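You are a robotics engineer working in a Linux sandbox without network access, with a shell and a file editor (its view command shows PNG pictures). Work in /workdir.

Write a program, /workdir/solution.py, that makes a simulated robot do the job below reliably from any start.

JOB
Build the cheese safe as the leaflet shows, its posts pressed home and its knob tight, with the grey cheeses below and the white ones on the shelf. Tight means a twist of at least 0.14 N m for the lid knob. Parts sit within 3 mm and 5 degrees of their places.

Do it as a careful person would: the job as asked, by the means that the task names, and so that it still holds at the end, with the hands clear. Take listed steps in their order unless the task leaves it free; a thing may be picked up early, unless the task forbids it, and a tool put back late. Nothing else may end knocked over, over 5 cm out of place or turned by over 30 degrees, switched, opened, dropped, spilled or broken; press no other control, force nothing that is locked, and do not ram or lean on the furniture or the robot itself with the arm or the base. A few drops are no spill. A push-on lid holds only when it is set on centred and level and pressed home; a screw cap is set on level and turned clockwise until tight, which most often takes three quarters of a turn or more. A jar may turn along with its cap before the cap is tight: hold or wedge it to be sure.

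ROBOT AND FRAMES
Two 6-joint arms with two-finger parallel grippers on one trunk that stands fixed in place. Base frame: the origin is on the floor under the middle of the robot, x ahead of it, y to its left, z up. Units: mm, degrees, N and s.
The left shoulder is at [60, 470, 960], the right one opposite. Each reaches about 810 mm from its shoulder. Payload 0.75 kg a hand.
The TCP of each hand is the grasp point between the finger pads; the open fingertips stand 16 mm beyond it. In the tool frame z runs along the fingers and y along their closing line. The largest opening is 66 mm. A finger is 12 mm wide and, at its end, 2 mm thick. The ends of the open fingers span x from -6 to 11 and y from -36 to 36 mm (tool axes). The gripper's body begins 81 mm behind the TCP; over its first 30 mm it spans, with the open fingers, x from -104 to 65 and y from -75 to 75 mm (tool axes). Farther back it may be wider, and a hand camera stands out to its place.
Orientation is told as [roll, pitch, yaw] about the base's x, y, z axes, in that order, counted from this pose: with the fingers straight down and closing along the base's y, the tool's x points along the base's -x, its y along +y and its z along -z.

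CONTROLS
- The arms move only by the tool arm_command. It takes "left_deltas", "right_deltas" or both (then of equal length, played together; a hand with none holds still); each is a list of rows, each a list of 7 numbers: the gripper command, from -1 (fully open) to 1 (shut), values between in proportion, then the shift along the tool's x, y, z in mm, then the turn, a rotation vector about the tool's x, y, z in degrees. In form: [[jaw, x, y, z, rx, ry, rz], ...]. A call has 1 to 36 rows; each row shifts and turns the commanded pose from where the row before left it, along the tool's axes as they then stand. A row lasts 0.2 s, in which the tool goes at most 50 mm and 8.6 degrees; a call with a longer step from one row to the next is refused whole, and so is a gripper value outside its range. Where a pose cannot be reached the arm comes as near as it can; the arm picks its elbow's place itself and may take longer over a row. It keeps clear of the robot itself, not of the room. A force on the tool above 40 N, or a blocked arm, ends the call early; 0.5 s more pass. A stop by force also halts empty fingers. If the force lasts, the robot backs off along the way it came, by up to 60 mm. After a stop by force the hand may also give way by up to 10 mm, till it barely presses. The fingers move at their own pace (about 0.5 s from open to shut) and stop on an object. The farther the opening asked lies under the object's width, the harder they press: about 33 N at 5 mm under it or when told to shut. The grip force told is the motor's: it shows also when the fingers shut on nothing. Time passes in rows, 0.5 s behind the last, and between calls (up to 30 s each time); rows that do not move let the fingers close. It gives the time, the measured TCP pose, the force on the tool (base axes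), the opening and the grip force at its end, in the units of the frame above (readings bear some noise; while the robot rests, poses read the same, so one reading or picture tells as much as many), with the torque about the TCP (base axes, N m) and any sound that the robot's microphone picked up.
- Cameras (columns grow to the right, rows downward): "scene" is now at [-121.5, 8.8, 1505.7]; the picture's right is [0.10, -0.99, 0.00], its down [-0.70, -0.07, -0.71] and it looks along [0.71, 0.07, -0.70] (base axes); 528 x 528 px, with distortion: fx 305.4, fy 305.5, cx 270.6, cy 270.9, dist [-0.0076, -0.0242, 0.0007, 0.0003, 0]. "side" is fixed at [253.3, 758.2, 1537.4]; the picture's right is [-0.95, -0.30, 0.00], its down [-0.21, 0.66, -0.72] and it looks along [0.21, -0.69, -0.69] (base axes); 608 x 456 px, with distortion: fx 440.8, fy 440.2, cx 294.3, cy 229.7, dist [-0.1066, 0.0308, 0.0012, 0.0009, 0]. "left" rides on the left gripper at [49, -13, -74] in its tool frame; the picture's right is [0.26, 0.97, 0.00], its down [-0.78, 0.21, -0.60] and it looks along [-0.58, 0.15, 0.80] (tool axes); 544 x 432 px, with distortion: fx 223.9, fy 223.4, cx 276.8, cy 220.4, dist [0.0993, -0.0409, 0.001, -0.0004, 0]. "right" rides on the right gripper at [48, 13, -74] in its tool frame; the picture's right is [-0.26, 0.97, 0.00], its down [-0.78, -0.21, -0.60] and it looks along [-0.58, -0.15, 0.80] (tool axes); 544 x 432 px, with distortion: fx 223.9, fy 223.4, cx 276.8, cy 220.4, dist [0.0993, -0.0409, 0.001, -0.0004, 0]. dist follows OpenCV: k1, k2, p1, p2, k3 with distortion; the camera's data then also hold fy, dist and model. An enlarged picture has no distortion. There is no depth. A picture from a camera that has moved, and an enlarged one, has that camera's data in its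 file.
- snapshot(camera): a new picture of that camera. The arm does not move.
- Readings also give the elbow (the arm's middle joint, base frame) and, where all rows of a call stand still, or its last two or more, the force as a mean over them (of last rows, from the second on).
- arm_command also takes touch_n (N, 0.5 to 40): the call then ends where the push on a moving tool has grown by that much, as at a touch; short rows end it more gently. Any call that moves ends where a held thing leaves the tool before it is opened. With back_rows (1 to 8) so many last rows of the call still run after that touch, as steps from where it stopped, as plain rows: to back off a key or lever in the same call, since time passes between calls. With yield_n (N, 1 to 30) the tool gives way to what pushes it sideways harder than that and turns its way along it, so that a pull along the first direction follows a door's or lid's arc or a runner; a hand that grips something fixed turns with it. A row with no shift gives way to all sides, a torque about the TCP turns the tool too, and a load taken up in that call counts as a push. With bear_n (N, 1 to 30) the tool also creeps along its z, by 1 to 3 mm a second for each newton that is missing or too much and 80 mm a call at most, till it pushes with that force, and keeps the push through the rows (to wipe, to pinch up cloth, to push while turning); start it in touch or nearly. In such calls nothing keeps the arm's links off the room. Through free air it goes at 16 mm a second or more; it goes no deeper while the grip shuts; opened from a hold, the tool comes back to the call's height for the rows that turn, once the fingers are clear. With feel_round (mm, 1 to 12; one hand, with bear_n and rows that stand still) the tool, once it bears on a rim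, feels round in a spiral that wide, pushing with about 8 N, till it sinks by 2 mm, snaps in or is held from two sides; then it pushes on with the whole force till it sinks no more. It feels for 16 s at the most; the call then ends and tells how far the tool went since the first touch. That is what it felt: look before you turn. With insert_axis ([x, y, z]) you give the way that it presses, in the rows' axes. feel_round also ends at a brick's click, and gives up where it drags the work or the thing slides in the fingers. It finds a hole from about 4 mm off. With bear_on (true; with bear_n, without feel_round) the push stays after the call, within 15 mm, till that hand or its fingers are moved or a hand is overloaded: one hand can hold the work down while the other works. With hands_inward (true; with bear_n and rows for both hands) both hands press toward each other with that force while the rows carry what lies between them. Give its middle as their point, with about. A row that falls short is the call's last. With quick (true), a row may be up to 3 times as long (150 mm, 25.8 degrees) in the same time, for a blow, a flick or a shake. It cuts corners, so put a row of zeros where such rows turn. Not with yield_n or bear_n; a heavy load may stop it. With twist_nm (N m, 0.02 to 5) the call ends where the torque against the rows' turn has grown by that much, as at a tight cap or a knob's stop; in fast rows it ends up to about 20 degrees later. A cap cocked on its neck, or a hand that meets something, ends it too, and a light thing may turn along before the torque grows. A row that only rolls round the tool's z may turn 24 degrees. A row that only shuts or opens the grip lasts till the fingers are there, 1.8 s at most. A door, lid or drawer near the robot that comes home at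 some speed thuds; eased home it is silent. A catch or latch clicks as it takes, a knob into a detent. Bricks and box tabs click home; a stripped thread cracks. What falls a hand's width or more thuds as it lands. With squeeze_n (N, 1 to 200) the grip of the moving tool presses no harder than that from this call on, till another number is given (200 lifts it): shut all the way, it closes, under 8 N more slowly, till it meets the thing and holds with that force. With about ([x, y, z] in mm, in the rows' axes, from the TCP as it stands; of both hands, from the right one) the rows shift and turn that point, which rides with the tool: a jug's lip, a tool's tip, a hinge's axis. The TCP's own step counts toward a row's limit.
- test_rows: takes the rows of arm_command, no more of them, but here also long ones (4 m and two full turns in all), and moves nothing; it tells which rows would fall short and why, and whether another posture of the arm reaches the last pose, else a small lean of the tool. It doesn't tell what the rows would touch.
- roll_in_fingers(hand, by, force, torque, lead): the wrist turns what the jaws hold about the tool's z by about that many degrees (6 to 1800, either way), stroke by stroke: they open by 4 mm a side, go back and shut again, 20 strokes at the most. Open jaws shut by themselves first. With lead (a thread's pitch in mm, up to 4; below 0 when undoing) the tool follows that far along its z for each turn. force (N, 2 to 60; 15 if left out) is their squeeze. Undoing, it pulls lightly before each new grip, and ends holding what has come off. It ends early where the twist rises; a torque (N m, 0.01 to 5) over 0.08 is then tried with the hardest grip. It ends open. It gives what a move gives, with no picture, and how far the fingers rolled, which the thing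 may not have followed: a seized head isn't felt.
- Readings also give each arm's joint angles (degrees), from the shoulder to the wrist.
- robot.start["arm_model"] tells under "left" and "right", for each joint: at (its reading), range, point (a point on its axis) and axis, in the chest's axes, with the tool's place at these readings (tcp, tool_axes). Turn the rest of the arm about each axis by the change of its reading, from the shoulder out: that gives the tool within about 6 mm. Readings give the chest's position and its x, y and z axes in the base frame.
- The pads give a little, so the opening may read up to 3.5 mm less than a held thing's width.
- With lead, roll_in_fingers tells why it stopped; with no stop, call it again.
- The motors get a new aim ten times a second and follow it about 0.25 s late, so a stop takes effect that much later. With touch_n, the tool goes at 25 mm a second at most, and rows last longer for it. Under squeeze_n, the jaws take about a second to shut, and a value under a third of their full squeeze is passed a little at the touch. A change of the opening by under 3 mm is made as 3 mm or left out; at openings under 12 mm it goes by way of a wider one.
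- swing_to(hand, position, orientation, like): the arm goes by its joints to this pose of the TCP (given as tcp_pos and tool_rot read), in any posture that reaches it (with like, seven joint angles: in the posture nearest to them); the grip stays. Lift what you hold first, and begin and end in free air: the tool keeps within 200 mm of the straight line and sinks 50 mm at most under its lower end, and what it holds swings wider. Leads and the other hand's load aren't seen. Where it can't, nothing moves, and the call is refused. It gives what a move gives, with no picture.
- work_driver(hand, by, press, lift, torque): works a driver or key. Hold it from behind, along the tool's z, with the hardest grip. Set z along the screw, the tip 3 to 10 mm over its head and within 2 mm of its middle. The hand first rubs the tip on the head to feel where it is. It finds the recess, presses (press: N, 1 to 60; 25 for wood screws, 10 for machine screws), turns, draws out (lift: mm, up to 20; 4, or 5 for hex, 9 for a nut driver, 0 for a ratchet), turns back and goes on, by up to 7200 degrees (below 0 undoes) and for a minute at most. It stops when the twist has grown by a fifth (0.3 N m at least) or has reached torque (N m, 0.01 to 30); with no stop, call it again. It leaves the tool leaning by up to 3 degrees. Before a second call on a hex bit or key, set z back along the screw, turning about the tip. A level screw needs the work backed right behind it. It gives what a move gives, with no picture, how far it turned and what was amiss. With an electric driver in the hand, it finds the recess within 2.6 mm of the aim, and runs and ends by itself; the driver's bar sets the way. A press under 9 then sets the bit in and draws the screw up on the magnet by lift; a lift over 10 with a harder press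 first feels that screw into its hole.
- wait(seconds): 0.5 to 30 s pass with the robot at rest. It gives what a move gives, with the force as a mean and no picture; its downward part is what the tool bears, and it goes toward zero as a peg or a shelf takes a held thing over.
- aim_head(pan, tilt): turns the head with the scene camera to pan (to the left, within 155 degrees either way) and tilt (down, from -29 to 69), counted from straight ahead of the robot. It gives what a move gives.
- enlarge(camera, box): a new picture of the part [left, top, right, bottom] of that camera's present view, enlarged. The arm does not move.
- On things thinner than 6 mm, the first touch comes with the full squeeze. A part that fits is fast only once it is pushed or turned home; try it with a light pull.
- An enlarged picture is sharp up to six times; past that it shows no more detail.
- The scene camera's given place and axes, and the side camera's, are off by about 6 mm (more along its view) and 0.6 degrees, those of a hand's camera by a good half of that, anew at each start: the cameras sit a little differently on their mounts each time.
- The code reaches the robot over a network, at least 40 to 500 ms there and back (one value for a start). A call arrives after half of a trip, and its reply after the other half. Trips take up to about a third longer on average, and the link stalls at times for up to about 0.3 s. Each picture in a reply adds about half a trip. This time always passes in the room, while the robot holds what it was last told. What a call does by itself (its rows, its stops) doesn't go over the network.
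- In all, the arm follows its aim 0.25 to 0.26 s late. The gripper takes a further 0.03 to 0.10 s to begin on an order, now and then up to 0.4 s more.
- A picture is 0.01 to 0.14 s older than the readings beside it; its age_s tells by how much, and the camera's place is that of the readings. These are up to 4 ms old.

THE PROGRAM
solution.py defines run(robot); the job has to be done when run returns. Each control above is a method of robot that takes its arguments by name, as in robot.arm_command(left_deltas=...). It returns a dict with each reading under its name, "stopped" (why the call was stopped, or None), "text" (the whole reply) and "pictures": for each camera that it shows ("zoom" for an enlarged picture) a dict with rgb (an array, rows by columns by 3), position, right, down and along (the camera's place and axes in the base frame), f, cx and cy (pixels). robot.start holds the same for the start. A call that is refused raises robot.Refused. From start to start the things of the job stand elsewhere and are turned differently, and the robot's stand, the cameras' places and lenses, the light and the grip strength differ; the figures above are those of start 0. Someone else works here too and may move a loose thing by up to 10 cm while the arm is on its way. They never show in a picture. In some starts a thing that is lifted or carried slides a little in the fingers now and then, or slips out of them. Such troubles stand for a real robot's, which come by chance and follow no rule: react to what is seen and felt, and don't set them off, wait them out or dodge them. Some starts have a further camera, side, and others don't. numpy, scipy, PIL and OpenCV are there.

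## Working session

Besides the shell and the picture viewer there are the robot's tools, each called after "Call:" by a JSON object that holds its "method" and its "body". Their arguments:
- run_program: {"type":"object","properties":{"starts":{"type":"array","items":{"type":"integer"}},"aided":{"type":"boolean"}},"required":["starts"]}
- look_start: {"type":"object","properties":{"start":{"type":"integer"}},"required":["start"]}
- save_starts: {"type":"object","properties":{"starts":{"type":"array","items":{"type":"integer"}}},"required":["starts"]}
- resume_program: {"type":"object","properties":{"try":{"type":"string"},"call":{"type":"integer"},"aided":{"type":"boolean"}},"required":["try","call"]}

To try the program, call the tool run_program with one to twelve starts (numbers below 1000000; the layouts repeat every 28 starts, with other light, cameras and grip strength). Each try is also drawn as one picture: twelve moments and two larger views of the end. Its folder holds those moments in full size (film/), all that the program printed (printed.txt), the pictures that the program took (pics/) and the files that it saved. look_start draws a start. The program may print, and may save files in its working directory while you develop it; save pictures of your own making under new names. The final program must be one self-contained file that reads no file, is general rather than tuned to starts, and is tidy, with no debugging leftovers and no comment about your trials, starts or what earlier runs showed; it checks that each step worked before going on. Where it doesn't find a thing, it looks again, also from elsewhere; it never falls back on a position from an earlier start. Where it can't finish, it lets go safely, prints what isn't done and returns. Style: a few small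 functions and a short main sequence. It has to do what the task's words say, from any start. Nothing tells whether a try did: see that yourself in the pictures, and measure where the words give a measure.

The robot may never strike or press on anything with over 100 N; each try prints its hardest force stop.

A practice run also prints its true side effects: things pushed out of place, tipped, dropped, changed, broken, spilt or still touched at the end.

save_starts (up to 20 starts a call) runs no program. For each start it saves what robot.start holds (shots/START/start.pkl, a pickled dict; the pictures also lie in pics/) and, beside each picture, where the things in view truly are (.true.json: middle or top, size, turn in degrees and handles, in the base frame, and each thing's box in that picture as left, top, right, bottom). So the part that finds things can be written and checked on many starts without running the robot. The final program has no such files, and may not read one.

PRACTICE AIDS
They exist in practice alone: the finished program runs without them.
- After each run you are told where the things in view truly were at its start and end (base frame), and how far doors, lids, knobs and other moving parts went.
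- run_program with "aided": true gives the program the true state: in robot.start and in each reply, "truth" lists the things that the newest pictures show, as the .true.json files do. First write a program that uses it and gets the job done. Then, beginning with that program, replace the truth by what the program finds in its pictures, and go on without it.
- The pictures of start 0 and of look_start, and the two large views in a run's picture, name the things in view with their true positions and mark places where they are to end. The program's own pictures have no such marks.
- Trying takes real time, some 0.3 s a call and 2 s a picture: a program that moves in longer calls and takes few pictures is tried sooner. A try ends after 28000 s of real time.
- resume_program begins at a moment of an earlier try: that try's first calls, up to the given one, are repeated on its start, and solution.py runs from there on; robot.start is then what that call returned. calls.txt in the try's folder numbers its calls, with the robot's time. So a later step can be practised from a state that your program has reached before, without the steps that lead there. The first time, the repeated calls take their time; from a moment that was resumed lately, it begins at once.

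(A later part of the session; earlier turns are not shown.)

```bash
cd /workdir && cat src/30_vision.py src/40_arm.py
```

```text
# ---------------------------------------------------------------- fitting shapes to pictures

BINS = 12


def picture_pose(picture):
    left, _, right = np.linalg.svd(np.c_[picture['right'], picture['down'], picture['along']])
    return pose(picture['position'], left @ right)


class Camera(Body):
    def __init__(self, name, picture, local, parent):
        super().__init__(name, None, local, parent)
        self.f, self.centre = picture['f'], np.array([picture['cx'], picture['cy']])
        self.size = np.array(picture['rgb'].shape[1::-1])

    def project(self, points):
        """The points' pixels, and the points in the camera's frame."""
        p = carry(inverse(self.pose), points)
        return self.centre + self.f * p[:, :2] / np.maximum(p[:, 2:], 1e-3), p

    def shoot(self, robot, points, most):
        """A picture without distortion, enlarged up to most times on the points."""
        pixels = np.clip(self.project(points)[0], 0, self.size) if points is not None else np.outer((0, 1), self.size)
        half = self.size / 2 * np.clip((1.1 * np.ptp(pixels, axis=0) / self.size).max(), 1 / most, 1)
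        middle = np.clip((pixels.min(0) + pixels.max(0)) / 2, half, self.size - half)
        return robot.enlarge(camera=self.name, box=np.r_[middle - half, middle + half].tolist())['pictures']['zoom']


class View(Camera):
    """A picture without distortion, and the edges in it."""

    def __init__(self, picture, camera):
        super().__init__(camera.name, picture, np.eye(4), camera)
        self.rgb = picture['rgb']
        smooth = cv2.GaussianBlur(self.rgb.astype(np.float32), (0, 0), 1.1)
        self.gx, self.gy = (cv2.Sobel(smooth, -1, *d, scale=1 / 8) for d in ((1, 0), (0, 1)))
        self.faint = max(1.2, 2.5 * np.percentile(np.linalg.norm(self.gx, axis=2), 45))
        self.maps = {}

    def rays(self, pixels):
        flat = (np.asarray(pixels, float) - self.centre) / self.f
        return np.c_[flat, np.ones(len(flat))] @ self.pose[:3, :3].T

    def may_show(self, body):
        pixels, p = self.project(carry(body.pose, body.shape.bounds))
        return p[:, 2].max() > 0 and (pixels.max(0) > 0).all() and (pixels.min(0) < self.size).all()

    def flow(self, points):
        """How each point's pixel moves with the point."""
        p = self.project(points)[1]
        lens = np.zeros((len(p), 2, 3))
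        lens[:, 0, 0] = lens[:, 1, 1] = 1
        lens[:, :, 2] = -p[:, :2] / p[:, 2:]
        return self.f / p[:, 2, None, None] * lens @ self.pose[:3, :3].T

    def nearness(self, reach):
        """For each edge direction, how much nearer than usual each pixel is to such an edge."""
        if 0 not in self.maps:
            xx, xy, yy = ((a * b).sum(2) for a, b in ((self.gx, self.gx), (self.gx, self.gy), (self.gy, self.gy)))
            angle, power = np.arctan2(2 * xy, xx - yy) / 2, np.sqrt(xx + yy)
            gx, gy = (np.int16(40 * power * way(angle)) for way in (np.cos, np.sin))
            edge = cv2.Canny(gx, gy, 40 * self.faint, 70 * self.faint, L2gradient=True) > 0
            along = [np.abs(wrap(angle * BINS / np.pi - k, BINS)) < 1 for k in range(BINS)]
            self.maps[0] = [cv2.distanceTransform(np.uint8(~(edge & a)), cv2.DIST_L2, 3) for a in along]
        if reach not in self.maps:
            near = [np.exp(-np.minimum(d / reach, 9) ** 2 / 2) for d in self.maps[0]]
            near = np.array([n - .8 * cv2.blur(n, (int(8 * reach + 9),) * 2) for n in near])
            self.maps[reach] = np.pad(near, ((0, 0), (1, 1), (1, 1)))
        return self.maps[reach]

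    def crossings(self, pixels, normals, reach):
        """The offsets and strengths of the edges that lie along each pixel's normal."""
        along = np.c_[-normals[:, 1], normals[:, 0]]
        offsets = np.arange(-reach - 1, reach + 2)
        across = aside = 0
        for side in (-2, 0, 2):
            at = np.float32((pixels + side * along)[:, None] + offsets[:, None] * normals[:, None])
            gx, gy = (cv2.remap(g, at, None, cv2.INTER_LINEAR) for g in (self.gx, self.gy))
            across = across + (gx * normals[:, 0, None, None] + gy * normals[:, 1, None, None]) / 3
            aside = aside + np.abs(gx * along[:, 0, None, None] + gy * along[:, 1, None, None]) / 3
        across, aside = np.linalg.norm(across, axis=2), np.linalg.norm(aside, axis=2)
        a, b, c = across[:, :-2], across[:, 1:-1], across[:, 2:]
        clear = (b - 2 * aside[:, 1:-1]) / self.faint
        strength = np.where((b > a) & (b >= c), np.clip(clear, 0, 5) / 5, 0)
        return offsets[1:-1] + np.clip((a - c) / np.minimum(2 * (a + c - 2 * b), -1e-6), -1, 1), strength


def hidden(eye, points, bodies):
    out = np.zeros(len(points), bool)
    for body in bodies:
        back = inverse(body.pose)
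        own_eye, own = carry(back, eye), carry(back, points)
        for block in body.shape.blocks:
            out |= block.hides(own_eye, own)
    return out


class Marks:
    """The points on a body's lines that a view should show."""

    def __init__(self, view, body, bodies, gap=7, most=220):
        self.view, self.body = view, body
        own, ways = body.shape.lines(carry(inverse(body.pose), view.at))
        pixels, p = view.project(carry(body.pose, own))
        keep = np.nonzero((p[:, 2] > 15) & ((pixels > 6) & (pixels < view.size - 7)).all(1))[0]
        keep = keep[np.sort(np.unique(pixels[keep] // gap @ [1, 1000], return_index=True)[1])]
        keep = keep[np.linspace(0, len(keep) - 1, min(len(keep), 3 * most)).astype(int)]
        keep = keep[~hidden(view.at, carry(body.pose, own[keep]), [b for b in bodies if b is not body and view.may_show(b)])]
        keep = keep[np.linspace(0, len(keep) - 1, min(len(keep), most)).astype(int)]
        self.own, self.ways = own[keep], ways[keep]

    def linear(self, free):
        """Pixels, edge normals, and the pixels' rates with the free bodies' shifts and turns."""
        points = carry(self.body.pose, self.own)
        flow = self.view.flow(points)
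        way = unit(np.einsum('nij,nj->ni', flow, self.ways @ self.body.pose[:3, :3].T))
        rates = np.zeros((len(points), 2, 6 * len(free)))
        for k, body in enumerate(free):
            sign = (body in self.body.line()) - (body in self.view.line())
            if sign:
                axes = body.pose[:3, :3]
                turns = np.cross(axes.T, (points - body.at)[:, None]).transpose(0, 2, 1)
                rates[:, :, 6 * k:6 * k + 6] = sign * np.concatenate([flow @ axes, flow @ np.radians(turns)], 2)
        return self.view.project(points)[0], np.c_[-way[:, 1], way[:, 0]], rates


class Belief:
    """The joint uncertainty of all poses: what a picture tells of some bodies corrects the others too."""

    def __init__(self):
        self.bodies, self.cover = [], np.zeros((0, 0))

    def rows(self, body):
        if body not in self.bodies:
            self.bodies.append(body)
            self.cover = np.pad(self.cover, (0, 6))
        return 6 * self.bodies.index(body) + np.arange(6)

    def doubt(self, body, spread, keep=1.):
        """Keeps that share of the body's error, and adds a new one."""
        rows = self.rows(body)
        self.cover[rows] *= keep
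        self.cover[:, rows] *= keep
        self.cover[rows, rows] += np.square(spread)

    def rates(self, bodies):
        out = np.zeros((6 * len(bodies), len(self.cover)))
        for k, body in enumerate(bodies):
            out[6 * k:6 * k + 6, self.rows(body)] = body.rates()
        return out

    def learn(self, fit):
        shift = fit.shift
        fit.undo()
        gain = np.linalg.solve(fit.prior, self.rates(fit.free) @ self.cover).T
        for body, step in zip(self.bodies, (gain @ shift).reshape(-1, 6)):
            body.nudge(step)
        self.cover = self.cover - gain @ (fit.prior - fit.cover) @ gain.T
        self.cover = (self.cover + self.cover.T) / 2


class Fit:
    """Moves bodies, as far as the belief allows, till the seen ones' lines lie on the views' edges."""

    def __init__(self, views, seen, bodies, belief):
        self.views, self.seen, self.bodies = views, seen, bodies
        self.mark()
        moving = {body for m in self.marks for body in set(m.body.line()) ^ set(m.view.line())}
        self.free = [body for body in belief.bodies if body in moving]
        self.start = [body.local for body in self.free]
        rates = belief.rates(self.free)
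        self.prior = rates @ belief.cover @ rates.T + 1e-5 * np.eye(len(rates))
        self.cover, self.shift, self.met = self.prior, np.zeros(len(self.prior)), {}
        self.random = np.random.default_rng(0)

    def mark(self):
        marks = [Marks(view, body, self.bodies) for view in self.views for body in self.seen if view.may_show(body)]
        self.marks = [m for m in marks if len(m.own) > 3]

    def move_to(self, shift):
        self.shift = shift
        for body, start, step in zip(self.free, self.start, shift.reshape(-1, 6)):
            body.local = start @ pose(step[:3], step[3:])

    def search(self, tries=2000):
        """Finds the rough poses: a cloud of guesses along the six least known ways is drawn together."""
        if not self.marks:
            return self
        linear = [[part[::1 + len(m.own) // 70] for part in m.linear(self.free)] for m in self.marks]
        root = np.linalg.cholesky(self.prior)
        flow = np.concatenate([rates for *_, rates in linear]) @ root
        power, ways = np.linalg.eigh(np.einsum('nij,nik->jk', flow, flow) / len(flow))
        power, ways = power[-6:], root @ ways[:, -6:]
        cloud = self.random.normal(size=(tries, 6)) * self.random.uniform(.5, 1.5, (tries, 1))
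        cloud[0] = 0
        for k, reach in enumerate([r for r in (12, 8, 5) if r < np.sqrt(power.sum()) / 2] + [3, 3, 2, 2]):
            score = -(cloud ** 2).sum(1) / 6
            for m, (pixels, normals, rates) in zip(self.marks, linear):
                at = np.float32(rates @ ways) @ np.float32(cloud.T) + np.float32(pixels[:, :, None] + 1.5)
                u, v = (np.clip(at[:, i], 0, m.view.size[i] + 1).astype(np.int32) for i in (0, 1))
                way = np.round(np.arctan2(normals[:, 1], normals[:, 0]) * BINS / np.pi).astype(int) % BINS
                score += m.view.nearness(reach)[way[:, None], v, u].sum(0)
            best = cloud[np.argsort(-score)[:tries // 60]]
            jitter = self.random.uniform(.3, 1.5, (tries, 1)) / np.sqrt(power / (.6 * reach) ** 2 + 2 + k)
            cloud = best[self.random.integers(len(best), size=tries)] + jitter * self.random.normal(size=cloud.shape)
            cloud[:len(best)] = best
        self.move_to(ways @ best[0])
        self.mark()
        return self

    def polish(self, reaches=(5, 3, 2, 1.3)):
        """Settles the poses on the edges, and notes how well each body's lines are met."""
        weight = np.linalg.inv(self.prior)
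        for reach in reaches if self.marks else ():
            found, span = [], int(2.5 * reach) + 2
            for m in self.marks:
                pixels, normals, rates = m.linear(self.free)
                found.append((np.einsum('ni,nij->nj', normals, rates), *m.view.crossings(pixels, normals, span)))
            rates, offsets, strength = (np.vstack(part) for part in zip(*found))
            step = np.zeros(len(weight))
            for _ in range(6):
                miss = offsets - (rates @ step)[:, None]
                likely = strength * np.exp(-(miss / reach) ** 2 / 2)
                share = likely / (.08 + likely.sum(1, keepdims=True))
                firm = rates.T @ (rates * share.sum(1)[:, None]) / 4 + weight
                step += np.linalg.solve(firm, rates.T @ (share * miss).sum(1) / 4 - weight @ (self.shift + step))
            self.cover = np.linalg.inv(firm)
            self.move_to(self.shift + step)
            hits = np.split(likely.max(1) > .12, np.cumsum([len(m.own) for m in self.marks])[:-1])
            self.met = dict(zip(self.marks, hits))
        return self

    def count(self, body=None, view=None):
        """How many marks of a body or a view there are, and what share of them lies on an edge."""
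        hits = [h for m, h in self.met.items() if body in (None, m.body) and view in (None, m.view)]
        total = sum(map(len, hits))
        return total, sum(h.sum() for h in hits) / max(total, 1)

    def undo(self):
        self.move_to(0 * self.shift)

# ---------------------------------------------------------------- the arms

DOWN = np.diag([-1., 1, -1])
UPPER, CRANK, FOREARM, HAND = 305.9, 11.31, 300., 199.7
LIMITS = np.array([[-175, 175], [-104, 70], [2, 178], [-175, 175], [-105, 126], [-175, 175]])
SAG = np.array([0, .15, .14, .55, .3, 0])               # degrees per N m of the arm's own weight
SOFT = np.array([.5, .17, .17, 1., .6, 1.])             # degrees per N m of a push
FRICTION = np.array([.22, .38, .42, .15, .1, .12])      # degrees that a joint trails its command
SLACK = np.array([2, 2, 2, .5, .5, .5])                 # the part of a hand's error that changes with posture


def about(axis, degrees):
    c, s = np.cos(np.radians(degrees)), np.sin(np.radians(degrees))
    return np.array([[c, 0, s], [0, 1, 0], [-s, 0, c]] if axis == 1 else [[c, -s, 0], [s, c, 0], [0, 0, 1]])


def apart(one, two):
    """How far two poses lie apart, a degree counting as 3 mm."""
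    return np.linalg.norm(step_of(inverse(one) @ two) * (1, 1, 1, 3, 3, 3))


def between(one, two, count):
    """So many poses on the straight way from one to two."""
    step = step_of(inverse(one) @ two)
    return [one @ pose(*np.split(step * k / count, 2)) for k in range(1, count + 1)]


def read_pose(reading, side):
    turn = Rotation.from_euler('xyz', reading[side + '_tool_rot'], degrees=True)
    return pose(reading[side + '_tcp_pos'], turn.as_matrix() @ DOWN)


class Chain:
    """An arm's joints: waist, shoulder, elbow, forearm roll, wrist pitch, wrist roll."""

    def __init__(self, shoulder):
        self.shoulder, self.sign = np.array(shoulder, float), -np.sign(shoulder[1])

    def links(self, q):
        """The tool's pose, a point on each joint's axis, and the axes."""
        waist = about(2, self.sign * q[0])
        fore = waist @ about(1, q[1] + q[2])
        elbow = self.shoulder + UPPER * (waist @ about(1, q[1] + CRANK))[:, 2]
        wrist = elbow + FOREARM * fore[:, 2]
        rolled = fore @ about(2, self.sign * q[3])
        tool = rolled @ about(1, q[4]) @ about(2, self.sign * q[5])
        axes = [(0, 0, self.sign), waist[:, 1], waist[:, 1], self.sign * fore[:, 2], rolled[:, 1], self.sign * tool[:, 2]]
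        points = [self.shoulder, self.shoulder, elbow, wrist, wrist, wrist]
        return pose(wrist + HAND * tool[:, 2], tool), np.array(points), np.array(axes)

    def tool(self, q):
        return self.links(q)[0]

    def rates(self, q):
        """The tool's shift and turn (base axes) for a degree of each joint."""
        tool, points, axes = self.links(q)
        return np.vstack([np.radians(np.cross(axes, tool[:3, 3] - points)).T, axes.T])

    def weight(self, q):
        """The torque (N m) of the arm's own weight about each joint."""
        tool, points, axes = self.links(q)
        masses = ((points[1] + points[2]) / 2, 8, 2), ((points[2] + points[3]) / 2, 9, 4), (carry(tool, (0, 0, -100)), 9, 6)
        return sum((np.cross(at - points, (0, 0, -newton / 1000)) * axes).sum(1) * (np.arange(6) < carriers)
                   for at, newton, carriers in masses)

    def spare(self, tool):
        """How much farther the wrist could reach."""
        return UPPER + FOREARM - np.linalg.norm(carry(tool, (0, 0, -HAND)) - self.shoulder)

    def joints(self, tool, like=None):
        """The joint angles for a tool pose (or as near as the arm reaches), with the wrist posed like that."""
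        x, y, z = carry(tool, (0, 0, -HAND)) - self.shoulder
        far = np.sqrt(x * x + y * y + z * z)
        bend = np.arccos(np.clip((far ** 2 - UPPER ** 2 - FOREARM ** 2) / (2 * UPPER * FOREARM), -1, 1))
        lift = np.degrees(np.arccos(z / far) - np.arcsin(FOREARM * np.sin(bend) / far))
        waist, bend = np.degrees([np.arctan2(y, x), bend])
        R = (about(2, waist) @ about(1, lift + bend)).T @ tool[:3, :3]
        roll, pitch, twist = np.degrees(np.arctan2([R[1, 2], np.hypot(*R[:2, 2]), R[2, 1]], [R[0, 2], R[2, 2], -R[2, 0]]))
        both = [np.array([self.sign * waist, lift - CRANK, bend + CRANK, wrap(self.sign * roll + k), pitch * s,
                          wrap(self.sign * twist + k)]) for k, s in ((0, 1), (180, -1))]
        return both[0] if like is None else min(both, key=lambda q: np.abs(q - like).sum())


class Arm(Body):
    """An arm whose joints read wrong by unknown offsets; its hand rides on it with some slack."""

    def __init__(self, robot, side, belief):
        super().__init__(side)
        self.robot, self.belief, self.chain = robot, belief, Chain((60, 470 if side == 'left' else -470, 960))
        self.hand = Body('hand', GRIPPER, parent=self)
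        self.fingers = [Body('finger', finger_shape(sign), parent=self.hand) for sign in (1, -1)]
        picture = robot.start['pictures'][side]
        self.camera = Camera(side, picture, inverse(read_pose(robot.start, side)) @ picture_pose(picture), self.hand)
        self.mount, self.load, self.jaw, self.command, self.heard = self.camera.local, None, WIDEST, None, ''
        self.q, self.offsets, self.way, self.trim = None, np.zeros(6), np.zeros(6), np.zeros((3, 6))
        self.read(robot.start)
        self.seen_from = self.local
        belief.doubt(self, (1.5, .6, .6, 3.5, 1.6, 1.3))
        belief.doubt(self.hand, SLACK)
        belief.doubt(self.camera, (3, 3, 4, .4, .4, .4))

    @property
    def joints(self):
        return self.chain.joints(self.hand.pose, self.q)

    def rates(self):
        return np.vstack([self.local[:3, :3].T @ part for part in np.split(self.chain.rates(self.q + self.offsets), 2)])

    def nudge(self, step):
        self.offsets = self.offsets + step
        self.local = self.chain.tool(self.q + self.offsets)

    def stand_at(self, tool):
        self.q = self.chain.joints(tool, self.q)
        self.nudge(0)

    def read(self, reply):
        self.stand_at(read_pose(reply, self.name))
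        self.opening, self.force = reply[self.name + '_opening'], np.array(reply[self.name + '_ft_force'])
        self.heard += reply.get('heard') or ''
        for finger, sign in zip(self.fingers, (1, -1)):
            finger.local = pose((0, sign * self.opening / 2, 0))

    def view(self, points=None, most=2.5):
        """A picture from the hand's camera. What was known of the slack fades with the way since the last one."""
        picture = self.camera.shoot(self.robot, points, most)
        self.stand_at(picture_pose(picture) @ inverse(self.mount))
        keep = np.exp(-(apart(self.seen_from, self.local) / 170) ** 2 / 2 - .01)
        self.hand.local, self.seen_from = pose(*np.split(keep * step_of(self.hand.local), 2)), self.local
        self.belief.doubt(self.hand, SLACK * np.sqrt(1 - keep ** 2), keep)
        return View(picture, self.camera)

    def lag(self, q, way):
        """How far the command has to lead joints that move that way."""
        weight = self.chain.weight(q)
        friction = FRICTION + .3 * SAG * np.abs(weight) * (0, 1, 0, 0, 0, 0)
        return way * friction - SAG * weight + self.trim[np.sign(way).astype(int), np.arange(6)]

    def sync(self):
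        """Makes the commanded pose known, without moving."""
        self.command = self.chain.tool(self.q + self.lag(self.q, 0 * self.way))
        angles = Rotation.from_matrix(self.command[:3, :3] @ DOWN).as_euler('xyz', degrees=True)
        self.read(self.robot.swing_to(hand=self.name, position=self.command[:3, 3].tolist(), orientation=angles.tolist(),
                                      like=np.insert(self.q, 2, 0).tolist()))

    def commands(self, path, push=(0, 0, 0)):
        """The commanded poses that lead the true hand along the path while it pushes with that force."""
        at, self.moved, out = self.q, np.zeros(6), []
        for T in path:
            q = self.chain.joints(T @ inverse(self.hand.local), at + self.offsets) - self.offsets
            torque = np.degrees(self.chain.rates(q + self.offsets)[:3].T @ push) / 1000
            moves = np.abs(q - at) > .03
            way = np.where(moves, np.sign(q - at), self.way)
            if not out and (way != self.way).any():
                out.append(self.chain.tool(at + self.lag(at, way) + SOFT * torque))
            self.moved = np.where(way == self.way, self.moved, 0) + np.abs(q - at) * moves
            at, self.way = np.where(moves, q, at), way
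            out.append(self.chain.tool(at + self.lag(at, way) + SOFT * torque))
        return out

    def row(self, goal):
        step, self.command = step_of(inverse(self.command) @ goal), goal
        return [1 - 2 * self.jaw / WIDEST, *step.tolist()]

    def follow(self, path, push=(0, 0, 0), free=True):
        """Moves along the path. After a move through free air, the joints' lag is learnt."""
        drive({self: self.commands(path, push)})
        if free:
            miss = self.chain.joints(self.command, self.q) - self.q - self.lag(self.q, self.way)
            self.trim[self.way.astype(int), np.arange(6)] += .4 * np.clip(miss, -.4, .4) * (self.moved > .1)

    def glide(self, goal, gap=12, **how):
        self.follow(between(self.hand.pose, goal, int(apart(self.hand.pose, goal) / gap) + 1), **how)

    def settle(self, goal, point=(0, 0, 0), within=.7, gap=12):
        """Goes to the goal, and corrects till that point of the tool is there."""
        for _ in range(5):
            self.glide(goal, gap)
            miss = np.linalg.norm(carry(self.hand.pose, point) - carry(goal, point))
            if miss < within:
                break
        return miss

    def grip(self, opening, **how):
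        self.jaw = opening
        drive({self: [self.command] * 2}, **how)


def drive(commands, **how):
    """Sends the arms through their commanded poses, together."""
    rows = {arm: [] for arm in commands}
    for goals in zip(*commands.values()):
        count = int(max(apart(arm.command, goal) for arm, goal in zip(commands, goals)) / 25) + 1
        for arm, goal in zip(commands, goals):
            rows[arm] += [arm.row(T) for T in between(arm.command, goal, count)]
    for k in range(0, len(rows[arm]), 36):
        reply = arm.robot.arm_command(**{a.name + '_deltas': r[k:k + 36] for a, r in rows.items()}, **how)
        for arm in commands:
            arm.read(reply)
        if reply['stopped']:
            for arm in commands:
                arm.sync()
            raise Trouble(reply['stopped'])
```

```bash
cd /workdir && cat src/50_plan.py src/60_bench.py src/70_skills.py
```

```text
# ---------------------------------------------------------------- choosing grips and ways

def aim(heading, tilt, roll=0):
    """The turn of a tool that leans from straight down by tilt, toward that heading."""
    return about(2, heading) @ about(1, -tilt) @ DOWN @ about(2, roll)


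def grip_at(point, heading, tilt, roll, depth=4):
    """A tool pose with the point between the pads, so far beyond the TCP."""
    return pose(point, aim(heading, tilt, roll)) @ pose((-3, 0, -depth))


def lifted(T, rise):
    return pose((0, 0, rise)) @ T


def backed(T, way):
    return T @ pose((0, 0, -way))


class Room:
    """The solids that an arm has to keep clear of."""

    def __init__(self, things):
        solids = [(thing.pose, np.array(solid[:3]), solid[3]) for thing in things for solid in thing.shape.solids]
        self.back = np.array([inverse(T @ pose(ranges.mean(1))) for T, ranges, _ in solids])
        self.radius = np.array([radius for *_, radius in solids])
        self.half = np.array([np.ptp(ranges, axis=1) / 2 - (radius, radius, 0) for _, ranges, radius in solids])

    def gaps(self, points, k=slice(None)):
        """The distance from each solid to each point."""
        own = points @ self.back[k, :3, :3].transpose(0, 2, 1) + self.back[k, None, :3, 3]
        out = np.maximum(np.abs(own) - self.half[k, None], 0)
        return np.hypot(np.maximum(np.hypot(out[..., 0], out[..., 1]) - self.radius[k, None], 0), out[..., 2])

    def gap(self, points, weights=1):
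        middle = points.mean(0, keepdims=True)
        near = self.gaps(middle)[:, 0] < np.linalg.norm(points - middle, axis=1).max() + 40
        return (self.gaps(points, near) * weights).min(initial=40)

    def clearance(self, chain, q, opening):
        """How far the hand and the forearm stay off; the fingertips' gaps count more, as they are known best."""
        tool, (_, _, elbow, wrist, *_), _ = chain.links(q)
        fingers = np.vstack([(FINGER_SKIN + (0, opening / 2, 0)) * (1, side, 1) for side in (1, -1)])
        limb = np.vstack([np.linspace(carry(tool, (0, 0, -150)), wrist, 3), np.linspace(wrist, elbow, 10)])
        return min(self.gap(carry(tool, fingers), np.interp(fingers[:, 2], (-40, 10), (1, 2.5))),
                   self.gap(carry(tool, PALM_SKIN)), self.gaps(limb).min() - 36)


def strain(chain, tool):
    """The joint angles for a tool pose, and a cost that grows near the ends of the reach and the joints."""
    spare, q = chain.spare(tool), chain.joints(tool)
    play = min((q - LIMITS[:, 0]).min(), (LIMITS[:, 1] - q).min(), q[4] - 6)
    return q, (12 / spare) ** 2 + (9 / play) ** 2 if spare > 3 and play > 5 else np.inf


def station_cost(arm, room, tool, opening, rise, most=np.inf):
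    """The cost of taking or leaving a thing with this tool pose, and the free pose to come from and go to."""
    (q, cost), (high, more) = strain(arm.chain, tool), strain(arm.chain, lifted(tool, rise))
    cost = max(cost, more) + (np.abs(q - high).max() / 60) ** 2
    if cost >= most:
        return np.inf, None
    gap = room.clearance(arm.chain, q, opening)
    if gap < 1 or cost + (10 / gap) ** 2 >= most:
        return np.inf, None
    ways = []
    for out in (backed(tool, 50), lifted(backed(tool, 35), 25), lifted(tool, 45), lifted(backed(tool, 20), 55)):
        (end, extra), middle = strain(arm.chain, out), arm.chain.joints(between(tool, out, 2)[0])
        if extra < np.inf:
            gaps = [gap] + [room.clearance(arm.chain, joints, opening) / share for joints, share in ((middle, 1), (end, 1.5))]
            ways.append((cost + extra / 4 + (10 / max(min(gaps), .1)) ** 2, out))
    return min(ways, key=lambda way: way[0], default=(np.inf, None))


def raised(chain, q, rise):
    """The joints with the tool that much higher, and drawn in as far as the reach needs."""
    tool = lifted(chain.tool(q), rise)
    wrist = carry(tool, (0, 0, -HAND)) - chain.shoulder
    share = min(1, np.sqrt(max(585 ** 2 - wrist[2] ** 2, 1)) / np.hypot(*wrist[:2]))
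    joints = chain.joints(pose((*(share - 1) * wrist[:2], 0)) @ tool, q)
    return np.clip(joints, LIMITS[:, 0] + 8, LIMITS[:, 1] - 8)


def route(arm, room, goal):
    """Tool poses on a clear way to the goal's joint angles, led over the things as far as needed."""
    chain, start = arm.chain, arm.joints
    load = [carry(arm.load.local, skin(box(*solid[:3]), 14)) for solid in arm.load.shape.solids] if arm.load else []

    def gap(q):
        return min([room.clearance(chain, q, max(arm.jaw, arm.opening))] + [room.gap(carry(chain.tool(q), p)) for p in load])

    ends, ways = [(chain.tool(q), gap(q)) for q in (start, goal)], []
    for first, last in sorted(product((0, 50, 110, 190), repeat=2), key=sum):
        knots = [start] + [raised(chain, q, rise) for q, rise in ((start, first), (goal, last)) if rise] + [goal]
        path = [q for a, b in zip(knots, knots[1:])
                for q in np.linspace(a, b, int(max(np.abs(b - a) * (9, 9, 8, 4, 4, 3)) / 20) + 2)[1:]]
        tools = [chain.tool(q) for q in path]
        wanted = [min([22] + [.8 * free + .1 * apart(end, tool) for end, free in ends]) for tool in tools]
        ways.append((min(gap(q) / max(need, 1) for q, need in zip(path, wanted)), tools))
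        if ways[-1][0] >= 1:
            break
    share, tools = max(ways, key=lambda way: way[0])
    if share < .4:
        raise Trouble('there is no clear way')
    return tools

# ---------------------------------------------------------------- the bench

PARK = np.array([-32, -5, 85, 0, 75, 0.])
STANDING = np.array([1, 1, .05, .03, .03, 1.])
WOBBLE = np.array([.15, .15, .05, .03, .03, .1])


class Bench:
    """The arms, the cameras, the things, and what is believed of their poses."""

    def __init__(self, robot):
        self.robot, self.belief, self.things = robot, Belief(), []
        picture = robot.start['pictures']['scene']
        self.head = Body('head', local=picture_pose(picture))
        self.eye = Camera('scene', picture, np.eye(4), self.head)
        self.belief.doubt(self.eye, (5, 5, 8, .5, .5, .5))
        self.table = Body('table', SHAPES['table'])
        self.arms = [Arm(robot, side, self.belief) for side in ('left', 'right')]

    @property
    def base(self):
        return self.named('base')[0]

    def named(self, name):
        return [thing for thing in self.things if thing.name == name]

    def add(self, name, local, parent, spread=None):
        thing = Body(name, SHAPES[name], local, parent)
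        self.things.append(thing)
        if spread is not None:
            self.belief.doubt(thing, spread)
        return thing

    def hand_over(self, thing, parent, spread, local=None):
        """From now on the thing rides on that parent."""
        thing.put(thing.pose if local is None else parent.pose @ local, parent)
        self.belief.doubt(thing, spread, keep=0)

    def room(self, without=None, extra=()):
        return Room([self.table, *extra] + [thing for thing in self.things if thing is not without])

    def view(self, points, most=6):
        return View(self.eye.shoot(self.robot, points, most), self.eye)

    def match(self, views, seen):
        """Fits the bodies to the views, leaving out those that don't fit; returns those that did."""
        bodies = self.things + [part for arm in self.arms for part in (arm.hand, *arm.fingers)]
        while True:
            fit = Fit(views, seen, bodies, self.belief).search().polish()
            counts = {body: fit.count(body) for body in seen}
            seen = [body for body, (count, share) in counts.items() if count > 7 and share > .4]
            if not seen:
                fit.undo()
                return []
            if all(body in seen or count < 25 for body, (count, _) in counts.items()):
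                self.belief.learn(fit)
                return seen
            fit.undo()

    def look(self, arm, points=None):
        """Corrects the poses of the hand, its load and the things in its camera's view."""
        views = [arm.view(points)]
        found = []
        if arm.load:
            self.belief.doubt(arm.load, (.7, .3, .7, .7, .7, .7))
            found = self.match(views, [arm.load])
        return found + self.match(views, [thing for thing in self.things if thing is not arm.load])

    def travel(self, arm, tool):
        room = self.room(arm.load, [other.hand for other in self.arms if other is not arm])
        arm.follow(route(arm, room, arm.chain.joints(tool)))

    def park(self, *arms):
        for arm in arms:
            if np.abs(arm.joints - PARK).max() > 5:
                self.travel(arm, arm.chain.tool(PARK))

    def calibrate(self, arm):
        """Finds the camera's place on the hand from the fingers, and the joints' offsets from the kit."""
        middle = self.base.at
        for tilt, heading, opening in ((15, 25, WIDEST), (35, -15, 18)):
            spot = np.array([middle[0] - 110, middle[1] / 2 - 170 * arm.chain.sign, middle[2] + 230])
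            arm.jaw = opening
            self.travel(arm, pose(spot, aim(heading * arm.chain.sign, tilt, 180)))
            views = [arm.view()]
            self.match(views, arm.fingers)
            if not self.match(views, self.things):
                raise Trouble(f'the {arm.name} hand does not see the kit')

# ---------------------------------------------------------------- taking and leaving things

class Kind:
    """How a part is handled. Grips are (tool pose on the part, cost); turns are its symmetries.

    It comes free of its holder after a lift by out, and meets the rim of its place at the height rim.
    """

    def __init__(self, grips, turns, width, opening, out, rim, squeeze=200):
        self.grips, self.turns = sorted(grips, key=lambda grip: grip[1]), turns
        self.width, self.opening, self.out, self.rim, self.squeeze = width, opening, out, rim, squeeze


def leaning(points, headings, tilts, rolls=(180, 0)):
    """Grips from these points, headings and tilts; those with the camera on top see more and are preferred."""
    return [(grip_at(point, heading, tilt, roll), cost + (roll == 0))
            for (point, cost), heading, tilt, roll in product(points, headings, tilts, rolls)]


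QUARTERS = range(0, 360, 90)
POST = Kind(leaning([((0, 0, z), z / 200) for z in (60, 85, 110)], [0], range(30, 81, 10), [180]), QUARTERS, 24, 44, 28, TENON)
POST_FOOT = Kind(leaning([((0, 0, z), z / 30) for z in (25, 45, 65)], QUARTERS, range(30, 81, 10)), [0], 24, 44, 0, 0)
ROUND = Kind(leaning([((0, 0, 17), 0)], [0], range(12, 70, 8)), range(0, 360, 10), 49, 64, 40, 0, squeeze=4)
KINDS = {'post': POST, 'grey cheese': ROUND, 'white cheese': ROUND}


class Plan:
    """Which arm takes a thing by which grip, and which of the equal poses of its place it goes to."""

    def __init__(self, bench, thing, place, kind=None, arms=None):
        self.thing, self.kind, self.cost = thing, kind or KINDS[thing.name], np.inf
        ends = (place, bench.room(thing, extra=[place]), self.kind.rim + 20), (thing, bench.room(), self.kind.out)
        for (grip, cost), arm in product(self.kind.grips, arms or bench.arms):
            found = []
            for body, room, rise in ends:
                best = np.inf, None, None
                for turn in self.kind.turns:
                    tool = body.pose @ spin(turn) @ grip
                    value, free = station_cost(arm, room, tool, self.kind.opening, rise, min(best[0], self.cost - cost))
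                    if value < best[0]:
                        best = value, turn, inverse(tool) @ free
                found.append(best[1:])
                cost += best[0]
                if cost >= self.cost:
                    break
            else:
                (last, self.exit), (first, self.entry) = found
                self.cost, self.arm, self.grip = cost, arm, spin(first) @ grip
                self.place = Body(place.name, place.shape, place.local @ spin(last - first), place.parent)

    def tool(self, rise=0, aside=(0, 0)):
        """The tool pose that holds the thing so far over its place."""
        return pose((*aside, rise)) @ self.place.pose @ inverse(self.thing.local)

    def height(self):
        return self.thing.at[2] - self.place.at[2]


def sight(bench, arm, things, points=None):
    """Looks, and insists on seeing these things."""
    found = bench.look(arm, points)
    for thing in things:
        if thing not in found:
            raise Trouble(f'the {thing.name} is not where it was')


def grasp(bench, plan):
    arm, thing, kind = plan.arm, plan.thing, plan.kind
    arm.jaw = kind.opening
    bench.travel(arm, thing.pose @ plan.grip @ plan.entry)
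    sight(bench, arm, [thing])
    arm.settle(thing.pose @ plan.grip @ between(plan.entry, np.eye(4), 2)[0], within=2.5)
    sight(bench, arm, [thing])
    arm.settle(thing.pose @ plan.grip, within=1.2)
    arm.grip(0, squeeze_n=kind.squeeze)
    if not kind.width - 6 < arm.opening < kind.width + 3:
        raise Trouble(f'the fingers missed the {thing.name}')


def take(bench, plan):
    arm, thing = plan.arm, plan.thing
    bench.park(*[other for other in bench.arms if other is not arm])
    grasp(bench, plan)
    arm.load = thing
    bench.hand_over(thing, arm.hand, (1, 1, 1, 1.5, 1.5, 1.5))
    arm.glide(lifted(arm.hand.pose, plan.kind.out), free=False)
    sight(bench, arm, [thing])


def line_up(bench, plan):
    """Brings the held thing just over the rim of its place."""
    arm, thing, rim = plan.arm, plan.thing, plan.kind.rim
    bench.travel(arm, plan.tool(rim + 20))
    for rise, within in ((rim + 9, 2), (rim + 4, .8)):
        sight(bench, arm, [thing, plan.place.parent])
        arm.settle(plan.tool(rise), thing.local[:3, 3], within)


def feel_in(bench, plan):
    """Lowers the held thing past the rim; while it sits on the rim, it circles under a light push."""
    arm, rim = plan.arm, plan.kind.rim
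    arm.glide(plan.tool(rim - 5), gap=4, free=False)
    for radius in (0, 1, 1.7, 2.4, 3.2, 4):
        if radius:
            circle = [plan.tool(plan.height(), aside) for aside in ring(radius, 0, count=12)[:, :2]]
            arm.follow(circle + [plan.tool(plan.height() - 1)], push=(0, 0, -3), free=False)
        if plan.height() < rim - 3:
            return
    arm.glide(plan.tool(rim + 8), free=False)
    raise Trouble(f'the {plan.thing.name} does not go in')


def press(arm, tool, forces):
    """Pushes down harder and harder till something snaps; tells whether it did."""
    arm.heard = ''
    for force in forces:
        arm.follow([tool] * 3, push=(0, 0, -force), free=False)
        if 'snap' in arm.heard:
            break
    arm.follow([arm.hand.pose], free=False)
    return 'snap' in arm.heard


def leave(bench, plan, spread):
    arm, thing = plan.arm, plan.thing
    arm.grip(plan.kind.opening)
    arm.load = None
    bench.hand_over(thing, plan.place.parent, spread, plan.place.local)
    arm.glide(arm.hand.pose @ plan.exit, free=False)
    bench.look(arm)


def choose(bench, name, local, parent):
    """The best plan to bring a loose thing of that name to this place."""
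    place = Body(name, SHAPES[name], local, parent)
    plans = [Plan(bench, thing, place) for thing in bench.named(name) if thing.parent is bench.table]
    return min(plans, key=lambda plan: plan.cost)


def set_post(bench, corner):
    plan = choose(bench, 'post', pose(corner), bench.base)
    take(bench, plan)
    line_up(bench, plan)
    feel_in(bench, plan)
    plan.arm.glide(plan.tool(1), gap=5, free=False)
    press(plan.arm, plan.tool(-1), (8, 14, 19, 24))
    leave(bench, plan, (.2, .2, .5, .2, .2, .5))


def draw_near(bench, way=42):
    """Draws the base toward the robot by its two near posts, so that its far side comes within reach."""
    base, goal = bench.base, bench.base.at - (way, 0, 0)
    posts = sorted(sorted(bench.named('post'), key=lambda post: post.at[0])[:2], key=lambda post: -post.at[1])
    plans = [Plan(bench, post, Body('post', post.shape, pose((-way, 0, 0)) @ post.pose), POST_FOOT, [arm])
             for arm, post in zip(bench.arms, posts)]
    for plan in plans:
        grasp(bench, plan)
    for _ in range(3):
        shift, before = (goal - base.at) * (1, 1, 0), [arm.hand.pose for arm in bench.arms]
        if np.linalg.norm(shift) < 4:
            break
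        drive({arm: arm.commands(between(T, pose(shift) @ T, 8), 2.5 * unit(shift)) for arm, T in zip(bench.arms, before)})
        went = np.mean([arm.hand.at - T[:3, 3] for arm, T in zip(bench.arms, before)], axis=0)
        base.put(pose(went * (1, 1, 0)) @ base.pose, bench.table)
        bench.belief.doubt(base, STANDING * 2)
        bench.match([bench.view(carry(base.pose, base.shape.bounds * 1.3))], [base] + bench.named('post'))
    for plan in plans:
        plan.arm.grip(POST_FOOT.opening)
    for plan in plans:
        plan.arm.glide(plan.arm.hand.pose @ plan.exit, free=False)
        bench.look(plan.arm)


def set_cheese(bench, name, local, parent):
    plan = choose(bench, name, local, parent)
    take(bench, plan)
    line_up(bench, plan)
    sight(bench, plan.arm, [plan.thing])
    plan.arm.glide(plan.tool(-1), gap=3, free=False)
    leave(bench, plan, STANDING * 1.5)
```

```bash
cd /workdir && cat dev/debug.py dev/exp.py dev/off.py dev/vis.py dev/world.py dev/plot.py mk.sh; ls runs
```

```text
# ================================================================ dev only
import pickle, time, os, warnings, traceback
warnings.filterwarnings('ignore')
np.set_printoptions(precision=2, suppress=True, linewidth=220)
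LOG = []
NAMES = {'cheese safe base':'base','corner post':'post','end panel':'end panel','long panel':'long panel','slatted shelf':'shelf','grey goat cheese':'grey cheese','white goat cheese':'white cheese','cheese safe lid':'lid','lid knob':'knob'}
class Spy:
    Refused = None
    def __init__(s, robot):
        s.r, s.start, s.n, s.truth, s.last, s.Refused, s.pics = robot, robot.start, 0, robot.start.get('truth'), robot.start, robot.Refused, 0
    def __getattr__(s, k):
        if k.startswith('__') or k == 'r': raise AttributeError(k)
        def call(**a):
            s.n += 1
            r = getattr(s.r, k)(**a)
            if r.get('truth'): s.truth = r['truth']
            if 'clock' in r: s.last = r
            if k == 'enlarge': s.pics += 1
            extra = [l for l in r['text'].split('\n') if k != 'enlarge' and not l.startswith(('clock', 'left_', 'right_', 'chest', 'head pan', 'truth', 'left joints', 'right joints', 'taken'))]
            if extra or r.get('stopped'): log('TEXT', k, r.get('stopped'), [e[:200] for e in extra], repr(r.get('heard')))
            return r
        return call
    def __getstate__(s): return dict(n=s.n, truth=s.truth, last={k: v for k, v in s.last.items() if k != 'pictures'}, pics=s.pics)
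SPY = None
def log(*a):
    with open('log.txt', 'a') as f: print('%4d %6.1f' % (SPY.n, SPY.last['clock']) if SPY else '', *a, file=f)
def overlay(fit, view):
    s = 2
    im = cv2.resize(view.rgb[..., ::-1].copy(), None, fx=s, fy=s, interpolation=cv2.INTER_CUBIC) if getattr(view, 'im', None) is None else view.im
    for m, h in fit.met.items():
        if m.view is view:
            for p, ok in zip(view.project(carry(m.body.pose, m.own))[0], h):
                cv2.circle(im, tuple(int(x) for x in np.clip((p + .5) * s - .5, -999, 9999) * 16), 20, (255, 0, 0) if ok else (0, 0, 255), -1, cv2.LINE_AA, 4)
    view.im = im
    os.makedirs('ov', exist_ok=True)
    cv2.imwrite('ov/%04d.jpg' % view.n, im, [1, 80])
_view = View.__init__
def view_init(s, *a): _view(s, *a); s.n = SPY.n if SPY else 0
View.__init__ = view_init
_polish = Fit.polish
def polish(s, *a, **k):
    _polish(s, *a, **k)
    per = ' '.join('%s:%d/%.2f' % (b.name[:5], *s.count(b)) for b in s.seen if s.count(b)[0])
    sh = s.shift.reshape(-1, 6)
    big = ' '.join('%s(%.1f,%.1f)' % (b.name[:5], np.linalg.norm(x[:3]), np.linalg.norm(x[3:])) for b, x in zip(s.free, sh) if np.abs(x * (1, 1, 1, 2, 2, 2)).max() > .5)
    log('  fit', [v.name[0] + '%d' % v.f for v in s.views], per, '|', big, '| chi %.0f' % (s.shift @ np.linalg.solve(s.prior, s.shift) if len(sh) else 0))
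    for v in s.views: overlay(s, v)
    return s
Fit.polish = polish
_follow = Arm.follow
MOVES = []
def follow(s, path, *a, **k):
    q0, c0, t0, tr = s.q.copy(), s.chain.joints(s.command, s.q), SPY.last['clock'], s.trim.copy()
    _follow(s, path, *a, **k)
    MOVES.append(dict(n=SPY.n, side=s.name, q0=q0, c0=c0, q1=s.q.copy(), c1=s.chain.joints(s.command, s.q), way=s.way, moved=s.moved, trim=tr, k=k, a=a, len=len(path), F=s.force, dt=SPY.last['clock'] - t0,
        want=s.chain.joints(path[-1] @ inverse(s.hand.local), s.q) - s.offsets, load=s.load and s.load.name))
    h = s.hand.pose
    log('  move', s.name[0], len(path), 'at', h[:3, 3].round(1), 'err', h[:3, 3] - path[-1][:3, 3], step_of(h @ inverse(path[-1]))[3:], 'F', s.force, 'op', s.opening, a or '', k or '')
Arm.follow = follow
def true_pose(t):
    c, n = t['centre'], NAMES.get(t['name']); z0, z1 = t['foot_top_z']
    return n, {'base': spin(t['yaw'] + 90, (*c[:2], z1)), 'post': spin(t['yaw'], (*c[:2], z1 - 130)), 'end panel': pose((c[0] + 6.7, c[1], z0), (0, -1.9, 0)), 'long panel': spin(t['yaw'] + 90, (*c[:2], z0)),
            'shelf': spin(t['yaw'], (*c[:2], z0)), 'lid': spin(t['yaw'] + 90, (*c[:2], z0))}.get(n, spin(0, (*c[:2], z0)))
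def cheat(bench):
    bench.table.local = pose((0, 0, 784)); bench.belief.doubt(bench.table, (0, 0, 3, 0, 0, 0))
    for arm in bench.arms: arm.sync()
    for arm in bench.arms: arm.follow(route(arm, Room([Body('t', SHAPES['table'], pose((0, 0, 930)))]), PARK))
    SPY.snapshot(camera='scene')
    for t in SPY.truth:
        n, T = true_pose(t)
        if n:
            b = bench.add(n, pose((0, 0, -784)) @ T, bench.table, STANDING * (1, 1, 1, 1, 20 if 'panel' in n else 1, 1))
            if 'panel' in n: bench.add('rack', spin(0, (*b.at[:2], 0)), bench.table)
    bench.add('stand', spin(0, (*np.mean([p.at[:2] for p in bench.named('post')], 0), 0)), bench.table)
    y = bench.named('base')[0].at[1]
    views = [bench.view(box((380, 680), (y + d - 150, y + d + 150), (784, 900))) for d in (-290, 0, 290)]
    bench.match(views, bench.things)
def report(bench, tag=''):
    log('STATE', tag, 'offs', *[a.offsets for a in bench.arms], 'cam', *[step_of(inverse(a.mount) @ a.camera.local) for a in bench.arms], 'eye', step_of(bench.eye.local), 'table', bench.table.at[2].round(1))
def register():
    import sys, types
    m = sys.modules['sol'] = types.ModuleType('sol')
    for k, v in list(globals().items()):
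        if isinstance(v, type) and v.__module__ in (__name__, 'sol', 'builtins') and k[0].isupper(): v.__module__ = 'sol'; setattr(m, k, v)
def save(bench, tag):
    os.makedirs('ck', exist_ok=True); pickle.dump(bench, open('ck/%s.pkl' % tag, 'wb')); log('CHECKPOINT', tag, 'call', SPY.n)
def begin(robot, ck=None):
    global SPY
    SPY = Spy(robot); register()
    if ck is None: return Bench(SPY)
    bench = pickle.load(open(ck, 'rb'))
    SPY.n = bench.robot.__dict__['n']; bench.robot = SPY
    for a in bench.arms: a.robot = SPY
    return bench
_match = Bench.match
def match(s, views, seen):
    out = _match(s, views, seen)
    os.makedirs('views', exist_ok=True)
    for v in views:
        bodies = s.things + [p for a in s.arms for p in (a.hand, *a.fingers)]
        pickle.dump(dict(name=v.name, rgb=cv2.imencode('.jpg', v.rgb[..., ::-1], [1, 97])[1], f=v.f, cx=v.centre[0], cy=v.centre[1], T=v.pose, bodies=[(b.name, b.pose, b.parent.name) for b in bodies], truth=SPY.truth), open('views/%04d.pkl' % v.n, 'wb'))
    return out
Bench.match = match
def truth(*names): log('TRUTH', [(NAMES[t['name']], *t['centre'], t['tilt'], t['yaw']) for t in SPY.truth or [] if NAMES.get(t['name']) in names])
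def finish():
    pickle.dump(MOVES, open('moves.pkl', 'wb'))
def traced(name, after=None):
    fn = globals()[name]
    def wrapper(*a, **k):
        log('>', name); t = time.time()
        out = fn(*a, **k)
        if after: after(out, *a)
        return out
    globals()[name] = wrapper
def rel(plan): return step_of(inverse(plan.place.pose) @ plan.thing.pose)
def told(p, *a):
    if p.cost == np.inf: return log('PLAN none')
    T, U = p.thing.pose @ p.grip, p.place.pose @ p.grip
    log('PLAN', p.thing.name, p.arm.name, 'cost %.1f' % p.cost, 'grip', p.grip[:3, 3], 'tilt %.0f' % (180 - lean_of(T)), 'roll', 180 * int(T[2, 0] > 0), 'head', *['%.0f' % np.degrees(np.arctan2(X[1, 2], X[0, 2])) for X in (T, U)], 'spare', *['%.0f' % p.arm.chain.spare(X) for X in (T, U)])
traced('choose', told)
for _n in ('line_up', 'feel_in', 'leave'): traced(_n, lambda out, bench, plan, *a: (log('REL', rel(plan)), truth('base', plan.thing.name)))
for _n in ('grasp', 'press'): traced(_n)
def run(robot):
    bench = begin(robot)
    try:
        cheat(bench); report(bench)
        for arm in bench.arms:
            bench.calibrate(arm); report(bench); bench.park(arm)
        save(bench, 'cal')
        for corner in CORNERS:
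            set_post(bench, corner); report(bench)
        save(bench, 'posts')
        draw_near(bench); truth('base'); log(bench.base.at); save(bench, 'near')
        for y in (-DISC_Y, DISC_Y):
            set_cheese(bench, 'grey cheese', pose((0, y, 0)), bench.base)
        save(bench, 'grey')
    except Exception:
        log(traceback.format_exc()); print(traceback.format_exc()[-100:])
    finish()
# offline tools on dumped views
exec(open('/workdir/dev/world.py').read())
def loadview(f):
    d=pickle.load(open(f,'rb')); d['rgb']=cv2.imdecode(d['rgb'],1)[...,::-1].copy()
    cam=Body(d['name'],None,d['T']); v=View(d,cam); B=[]; k=0
    for n,T,par in d['bodies']:
        if n=='finger': sh=FSH[k%2]; k+=1
        else: sh=GRIPPER if n=='hand' else SHAPES[n]
        b=Body(n,sh,T); b.par=par; B.append(b)
    v.truth=d['truth']
    return v,cam,B
FSH=[finger_shape(1),finger_shape(-1)]
def fit(views,seen,B,spreads,search=True,**k):
    bel=Belief()
    for b,s in spreads.items(): bel.doubt(b,s)
    f=Fit(views,seen,B,bel)
    return (f.search() if search else f).polish(**k)
def crop(v,B,bodies,box,s):
    x0,y0,x1,y1=box
    im=cv2.resize(v.rgb[y0:y1,x0:x1,::-1].copy(),None,fx=s,fy=s,interpolation=cv2.INTER_CUBIC)
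    for b in bodies:
        m=Marks(v,b,B,gap=3,most=3000)
        for p in v.project(carry(b.pose,m.own))[0]: cv2.circle(im,tuple(int(x) for x in ((p-(x0,y0)+.5)*s-.5)*16),20,(255,0,0),-1,cv2.LINE_AA,4)
    return im
import json,glob,sys,time,pickle
for _f in sorted(glob.glob('/workdir/src/*.py')):
    exec(compile(open(_f).read(),_f,'exec'))
np.set_printoptions(precision=2,suppress=True,linewidth=200)
sys.path.insert(0,'/workdir')
from mont import mont
def loadpic(f):
    d=json.load(open(f[:-4]+'.json')); d={k:(np.array(v,float) if isinstance(v,list) else v) for k,v in d.items()}
    d['rgb']=cv2.imread(f)[...,::-1].copy(); return undist(d)
def undist(d):
    d=dict(d)
    if 'dist' in d:
        K=np.array([[d['f'],0,d['cx']],[0,d['fy'],d['cy']],[0,0,1]]); K2=K.copy();K2[1,1]=d['f']
        d['rgb']=cv2.undistort(d['rgb'],K,np.array(d['dist'],float),None,K2)
    return d
def campose(d):
    R=np.c_[d['right'],d['down'],d['along']]; u,_,v=np.linalg.svd(R)
    return pose(d['position'],u@v)
def draw(view,bodies,allb=None,s=2,fit=None):
    im=cv2.resize(view.rgb[...,::-1].copy(),None,fx=s,fy=s,interpolation=cv2.INTER_CUBIC)
    ms=[(m,h) for m,h in fit.met.items() if m.view is view] if fit else [(Marks(view,b,allb or bodies,gap=4,most=2000),None) for b in bodies]
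    for m,h in ms:
        px=view.project(carry(m.body.pose,m.own))[0]
        for i,p in enumerate(px):
            c=(255,0,0) if h is None or h[i] else (0,0,255)
            cv2.circle(im,tuple(int(x) for x in ((p+.5)*s-.5)*16),int(14*max(1,s/2)),c,-1,cv2.LINE_AA,4)
    return im
exec(open('/workdir/dev/vis.py').read())
def unjpg(p):
    p={k:(np.array(v,float) if isinstance(v,list) else v) for k,v in p.items()}; p['rgb']=cv2.imdecode(p['rgb'],1)[...,::-1].copy(); return p
import numpy as np, cv2
COL=[(255,0,0),(0,0,255),(0,150,0),(0,140,255),(200,0,200),(0,0,0)]
def plot(series,title='',w=400,h=300,line=True):
    im=np.full((h,w,3),255,np.uint8)
    X=np.concatenate([np.asarray(s[0],float) for s in series]);Y=np.concatenate([np.asarray(s[1],float) for s in series])
    x0,x1,y0,y1=np.nanmin(X),np.nanmax(X),np.nanmin(Y),np.nanmax(Y)
    f=lambda x,y:(int(40+(x-x0)/(x1-x0+1e-9)*(w-50)),int(h-20-(y-y0)/(y1-y0+1e-9)*(h-40)))
    for v in np.linspace(y0,y1,5): cv2.line(im,f(x0,v),f(x1,v),(225,)*3);cv2.putText(im,'%.2g'%v if abs(v)<10 else '%.0f'%v,(0,f(x0,v)[1]+4),0,.35,(0,0,0))
    for v in np.linspace(x0,x1,5): cv2.line(im,f(v,y0),f(v,y1),(225,)*3);cv2.putText(im,'%.2g'%v if abs(v)<10 else '%.0f'%v,(f(v,y0)[0]-10,h-5),0,.35,(0,0,0))
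    for s,c in zip(series,COL*5):
        p=[f(x,y) for x,y in zip(*s) if np.isfinite(y)]
        for a in p: cv2.circle(im,a,2,c,-1)
        if line: cv2.polylines(im,[np.array(p)],False,c)
    cv2.putText(im,title,(45,13),0,.45,(0,0,0));return im
def grid(ims,cols,out='/tmp/m.png'):
    ims=list(ims);ims+=[ims[0]*0]*(-len(ims)%cols)
    cv2.imwrite(out,np.vstack([np.hstack(ims[i:i+cols]) for i in range(0,len(ims),cols)]))
#!/bin/bash
# mk.sh [appendix files]: builds solution.py
cd /workdir; cat src/*.py "$@" > solution.py; python3 -c "exec(open('solution.py').read())"
003_start0
004_start0
005_start0
006_start0
007_start0
008_start0
008_start1
008_start2
008_start22
008_start3
008_start6
009_start0
009_start1
010_start1
011_start0
012_start0
013_start0
014_start0
015_start2
```

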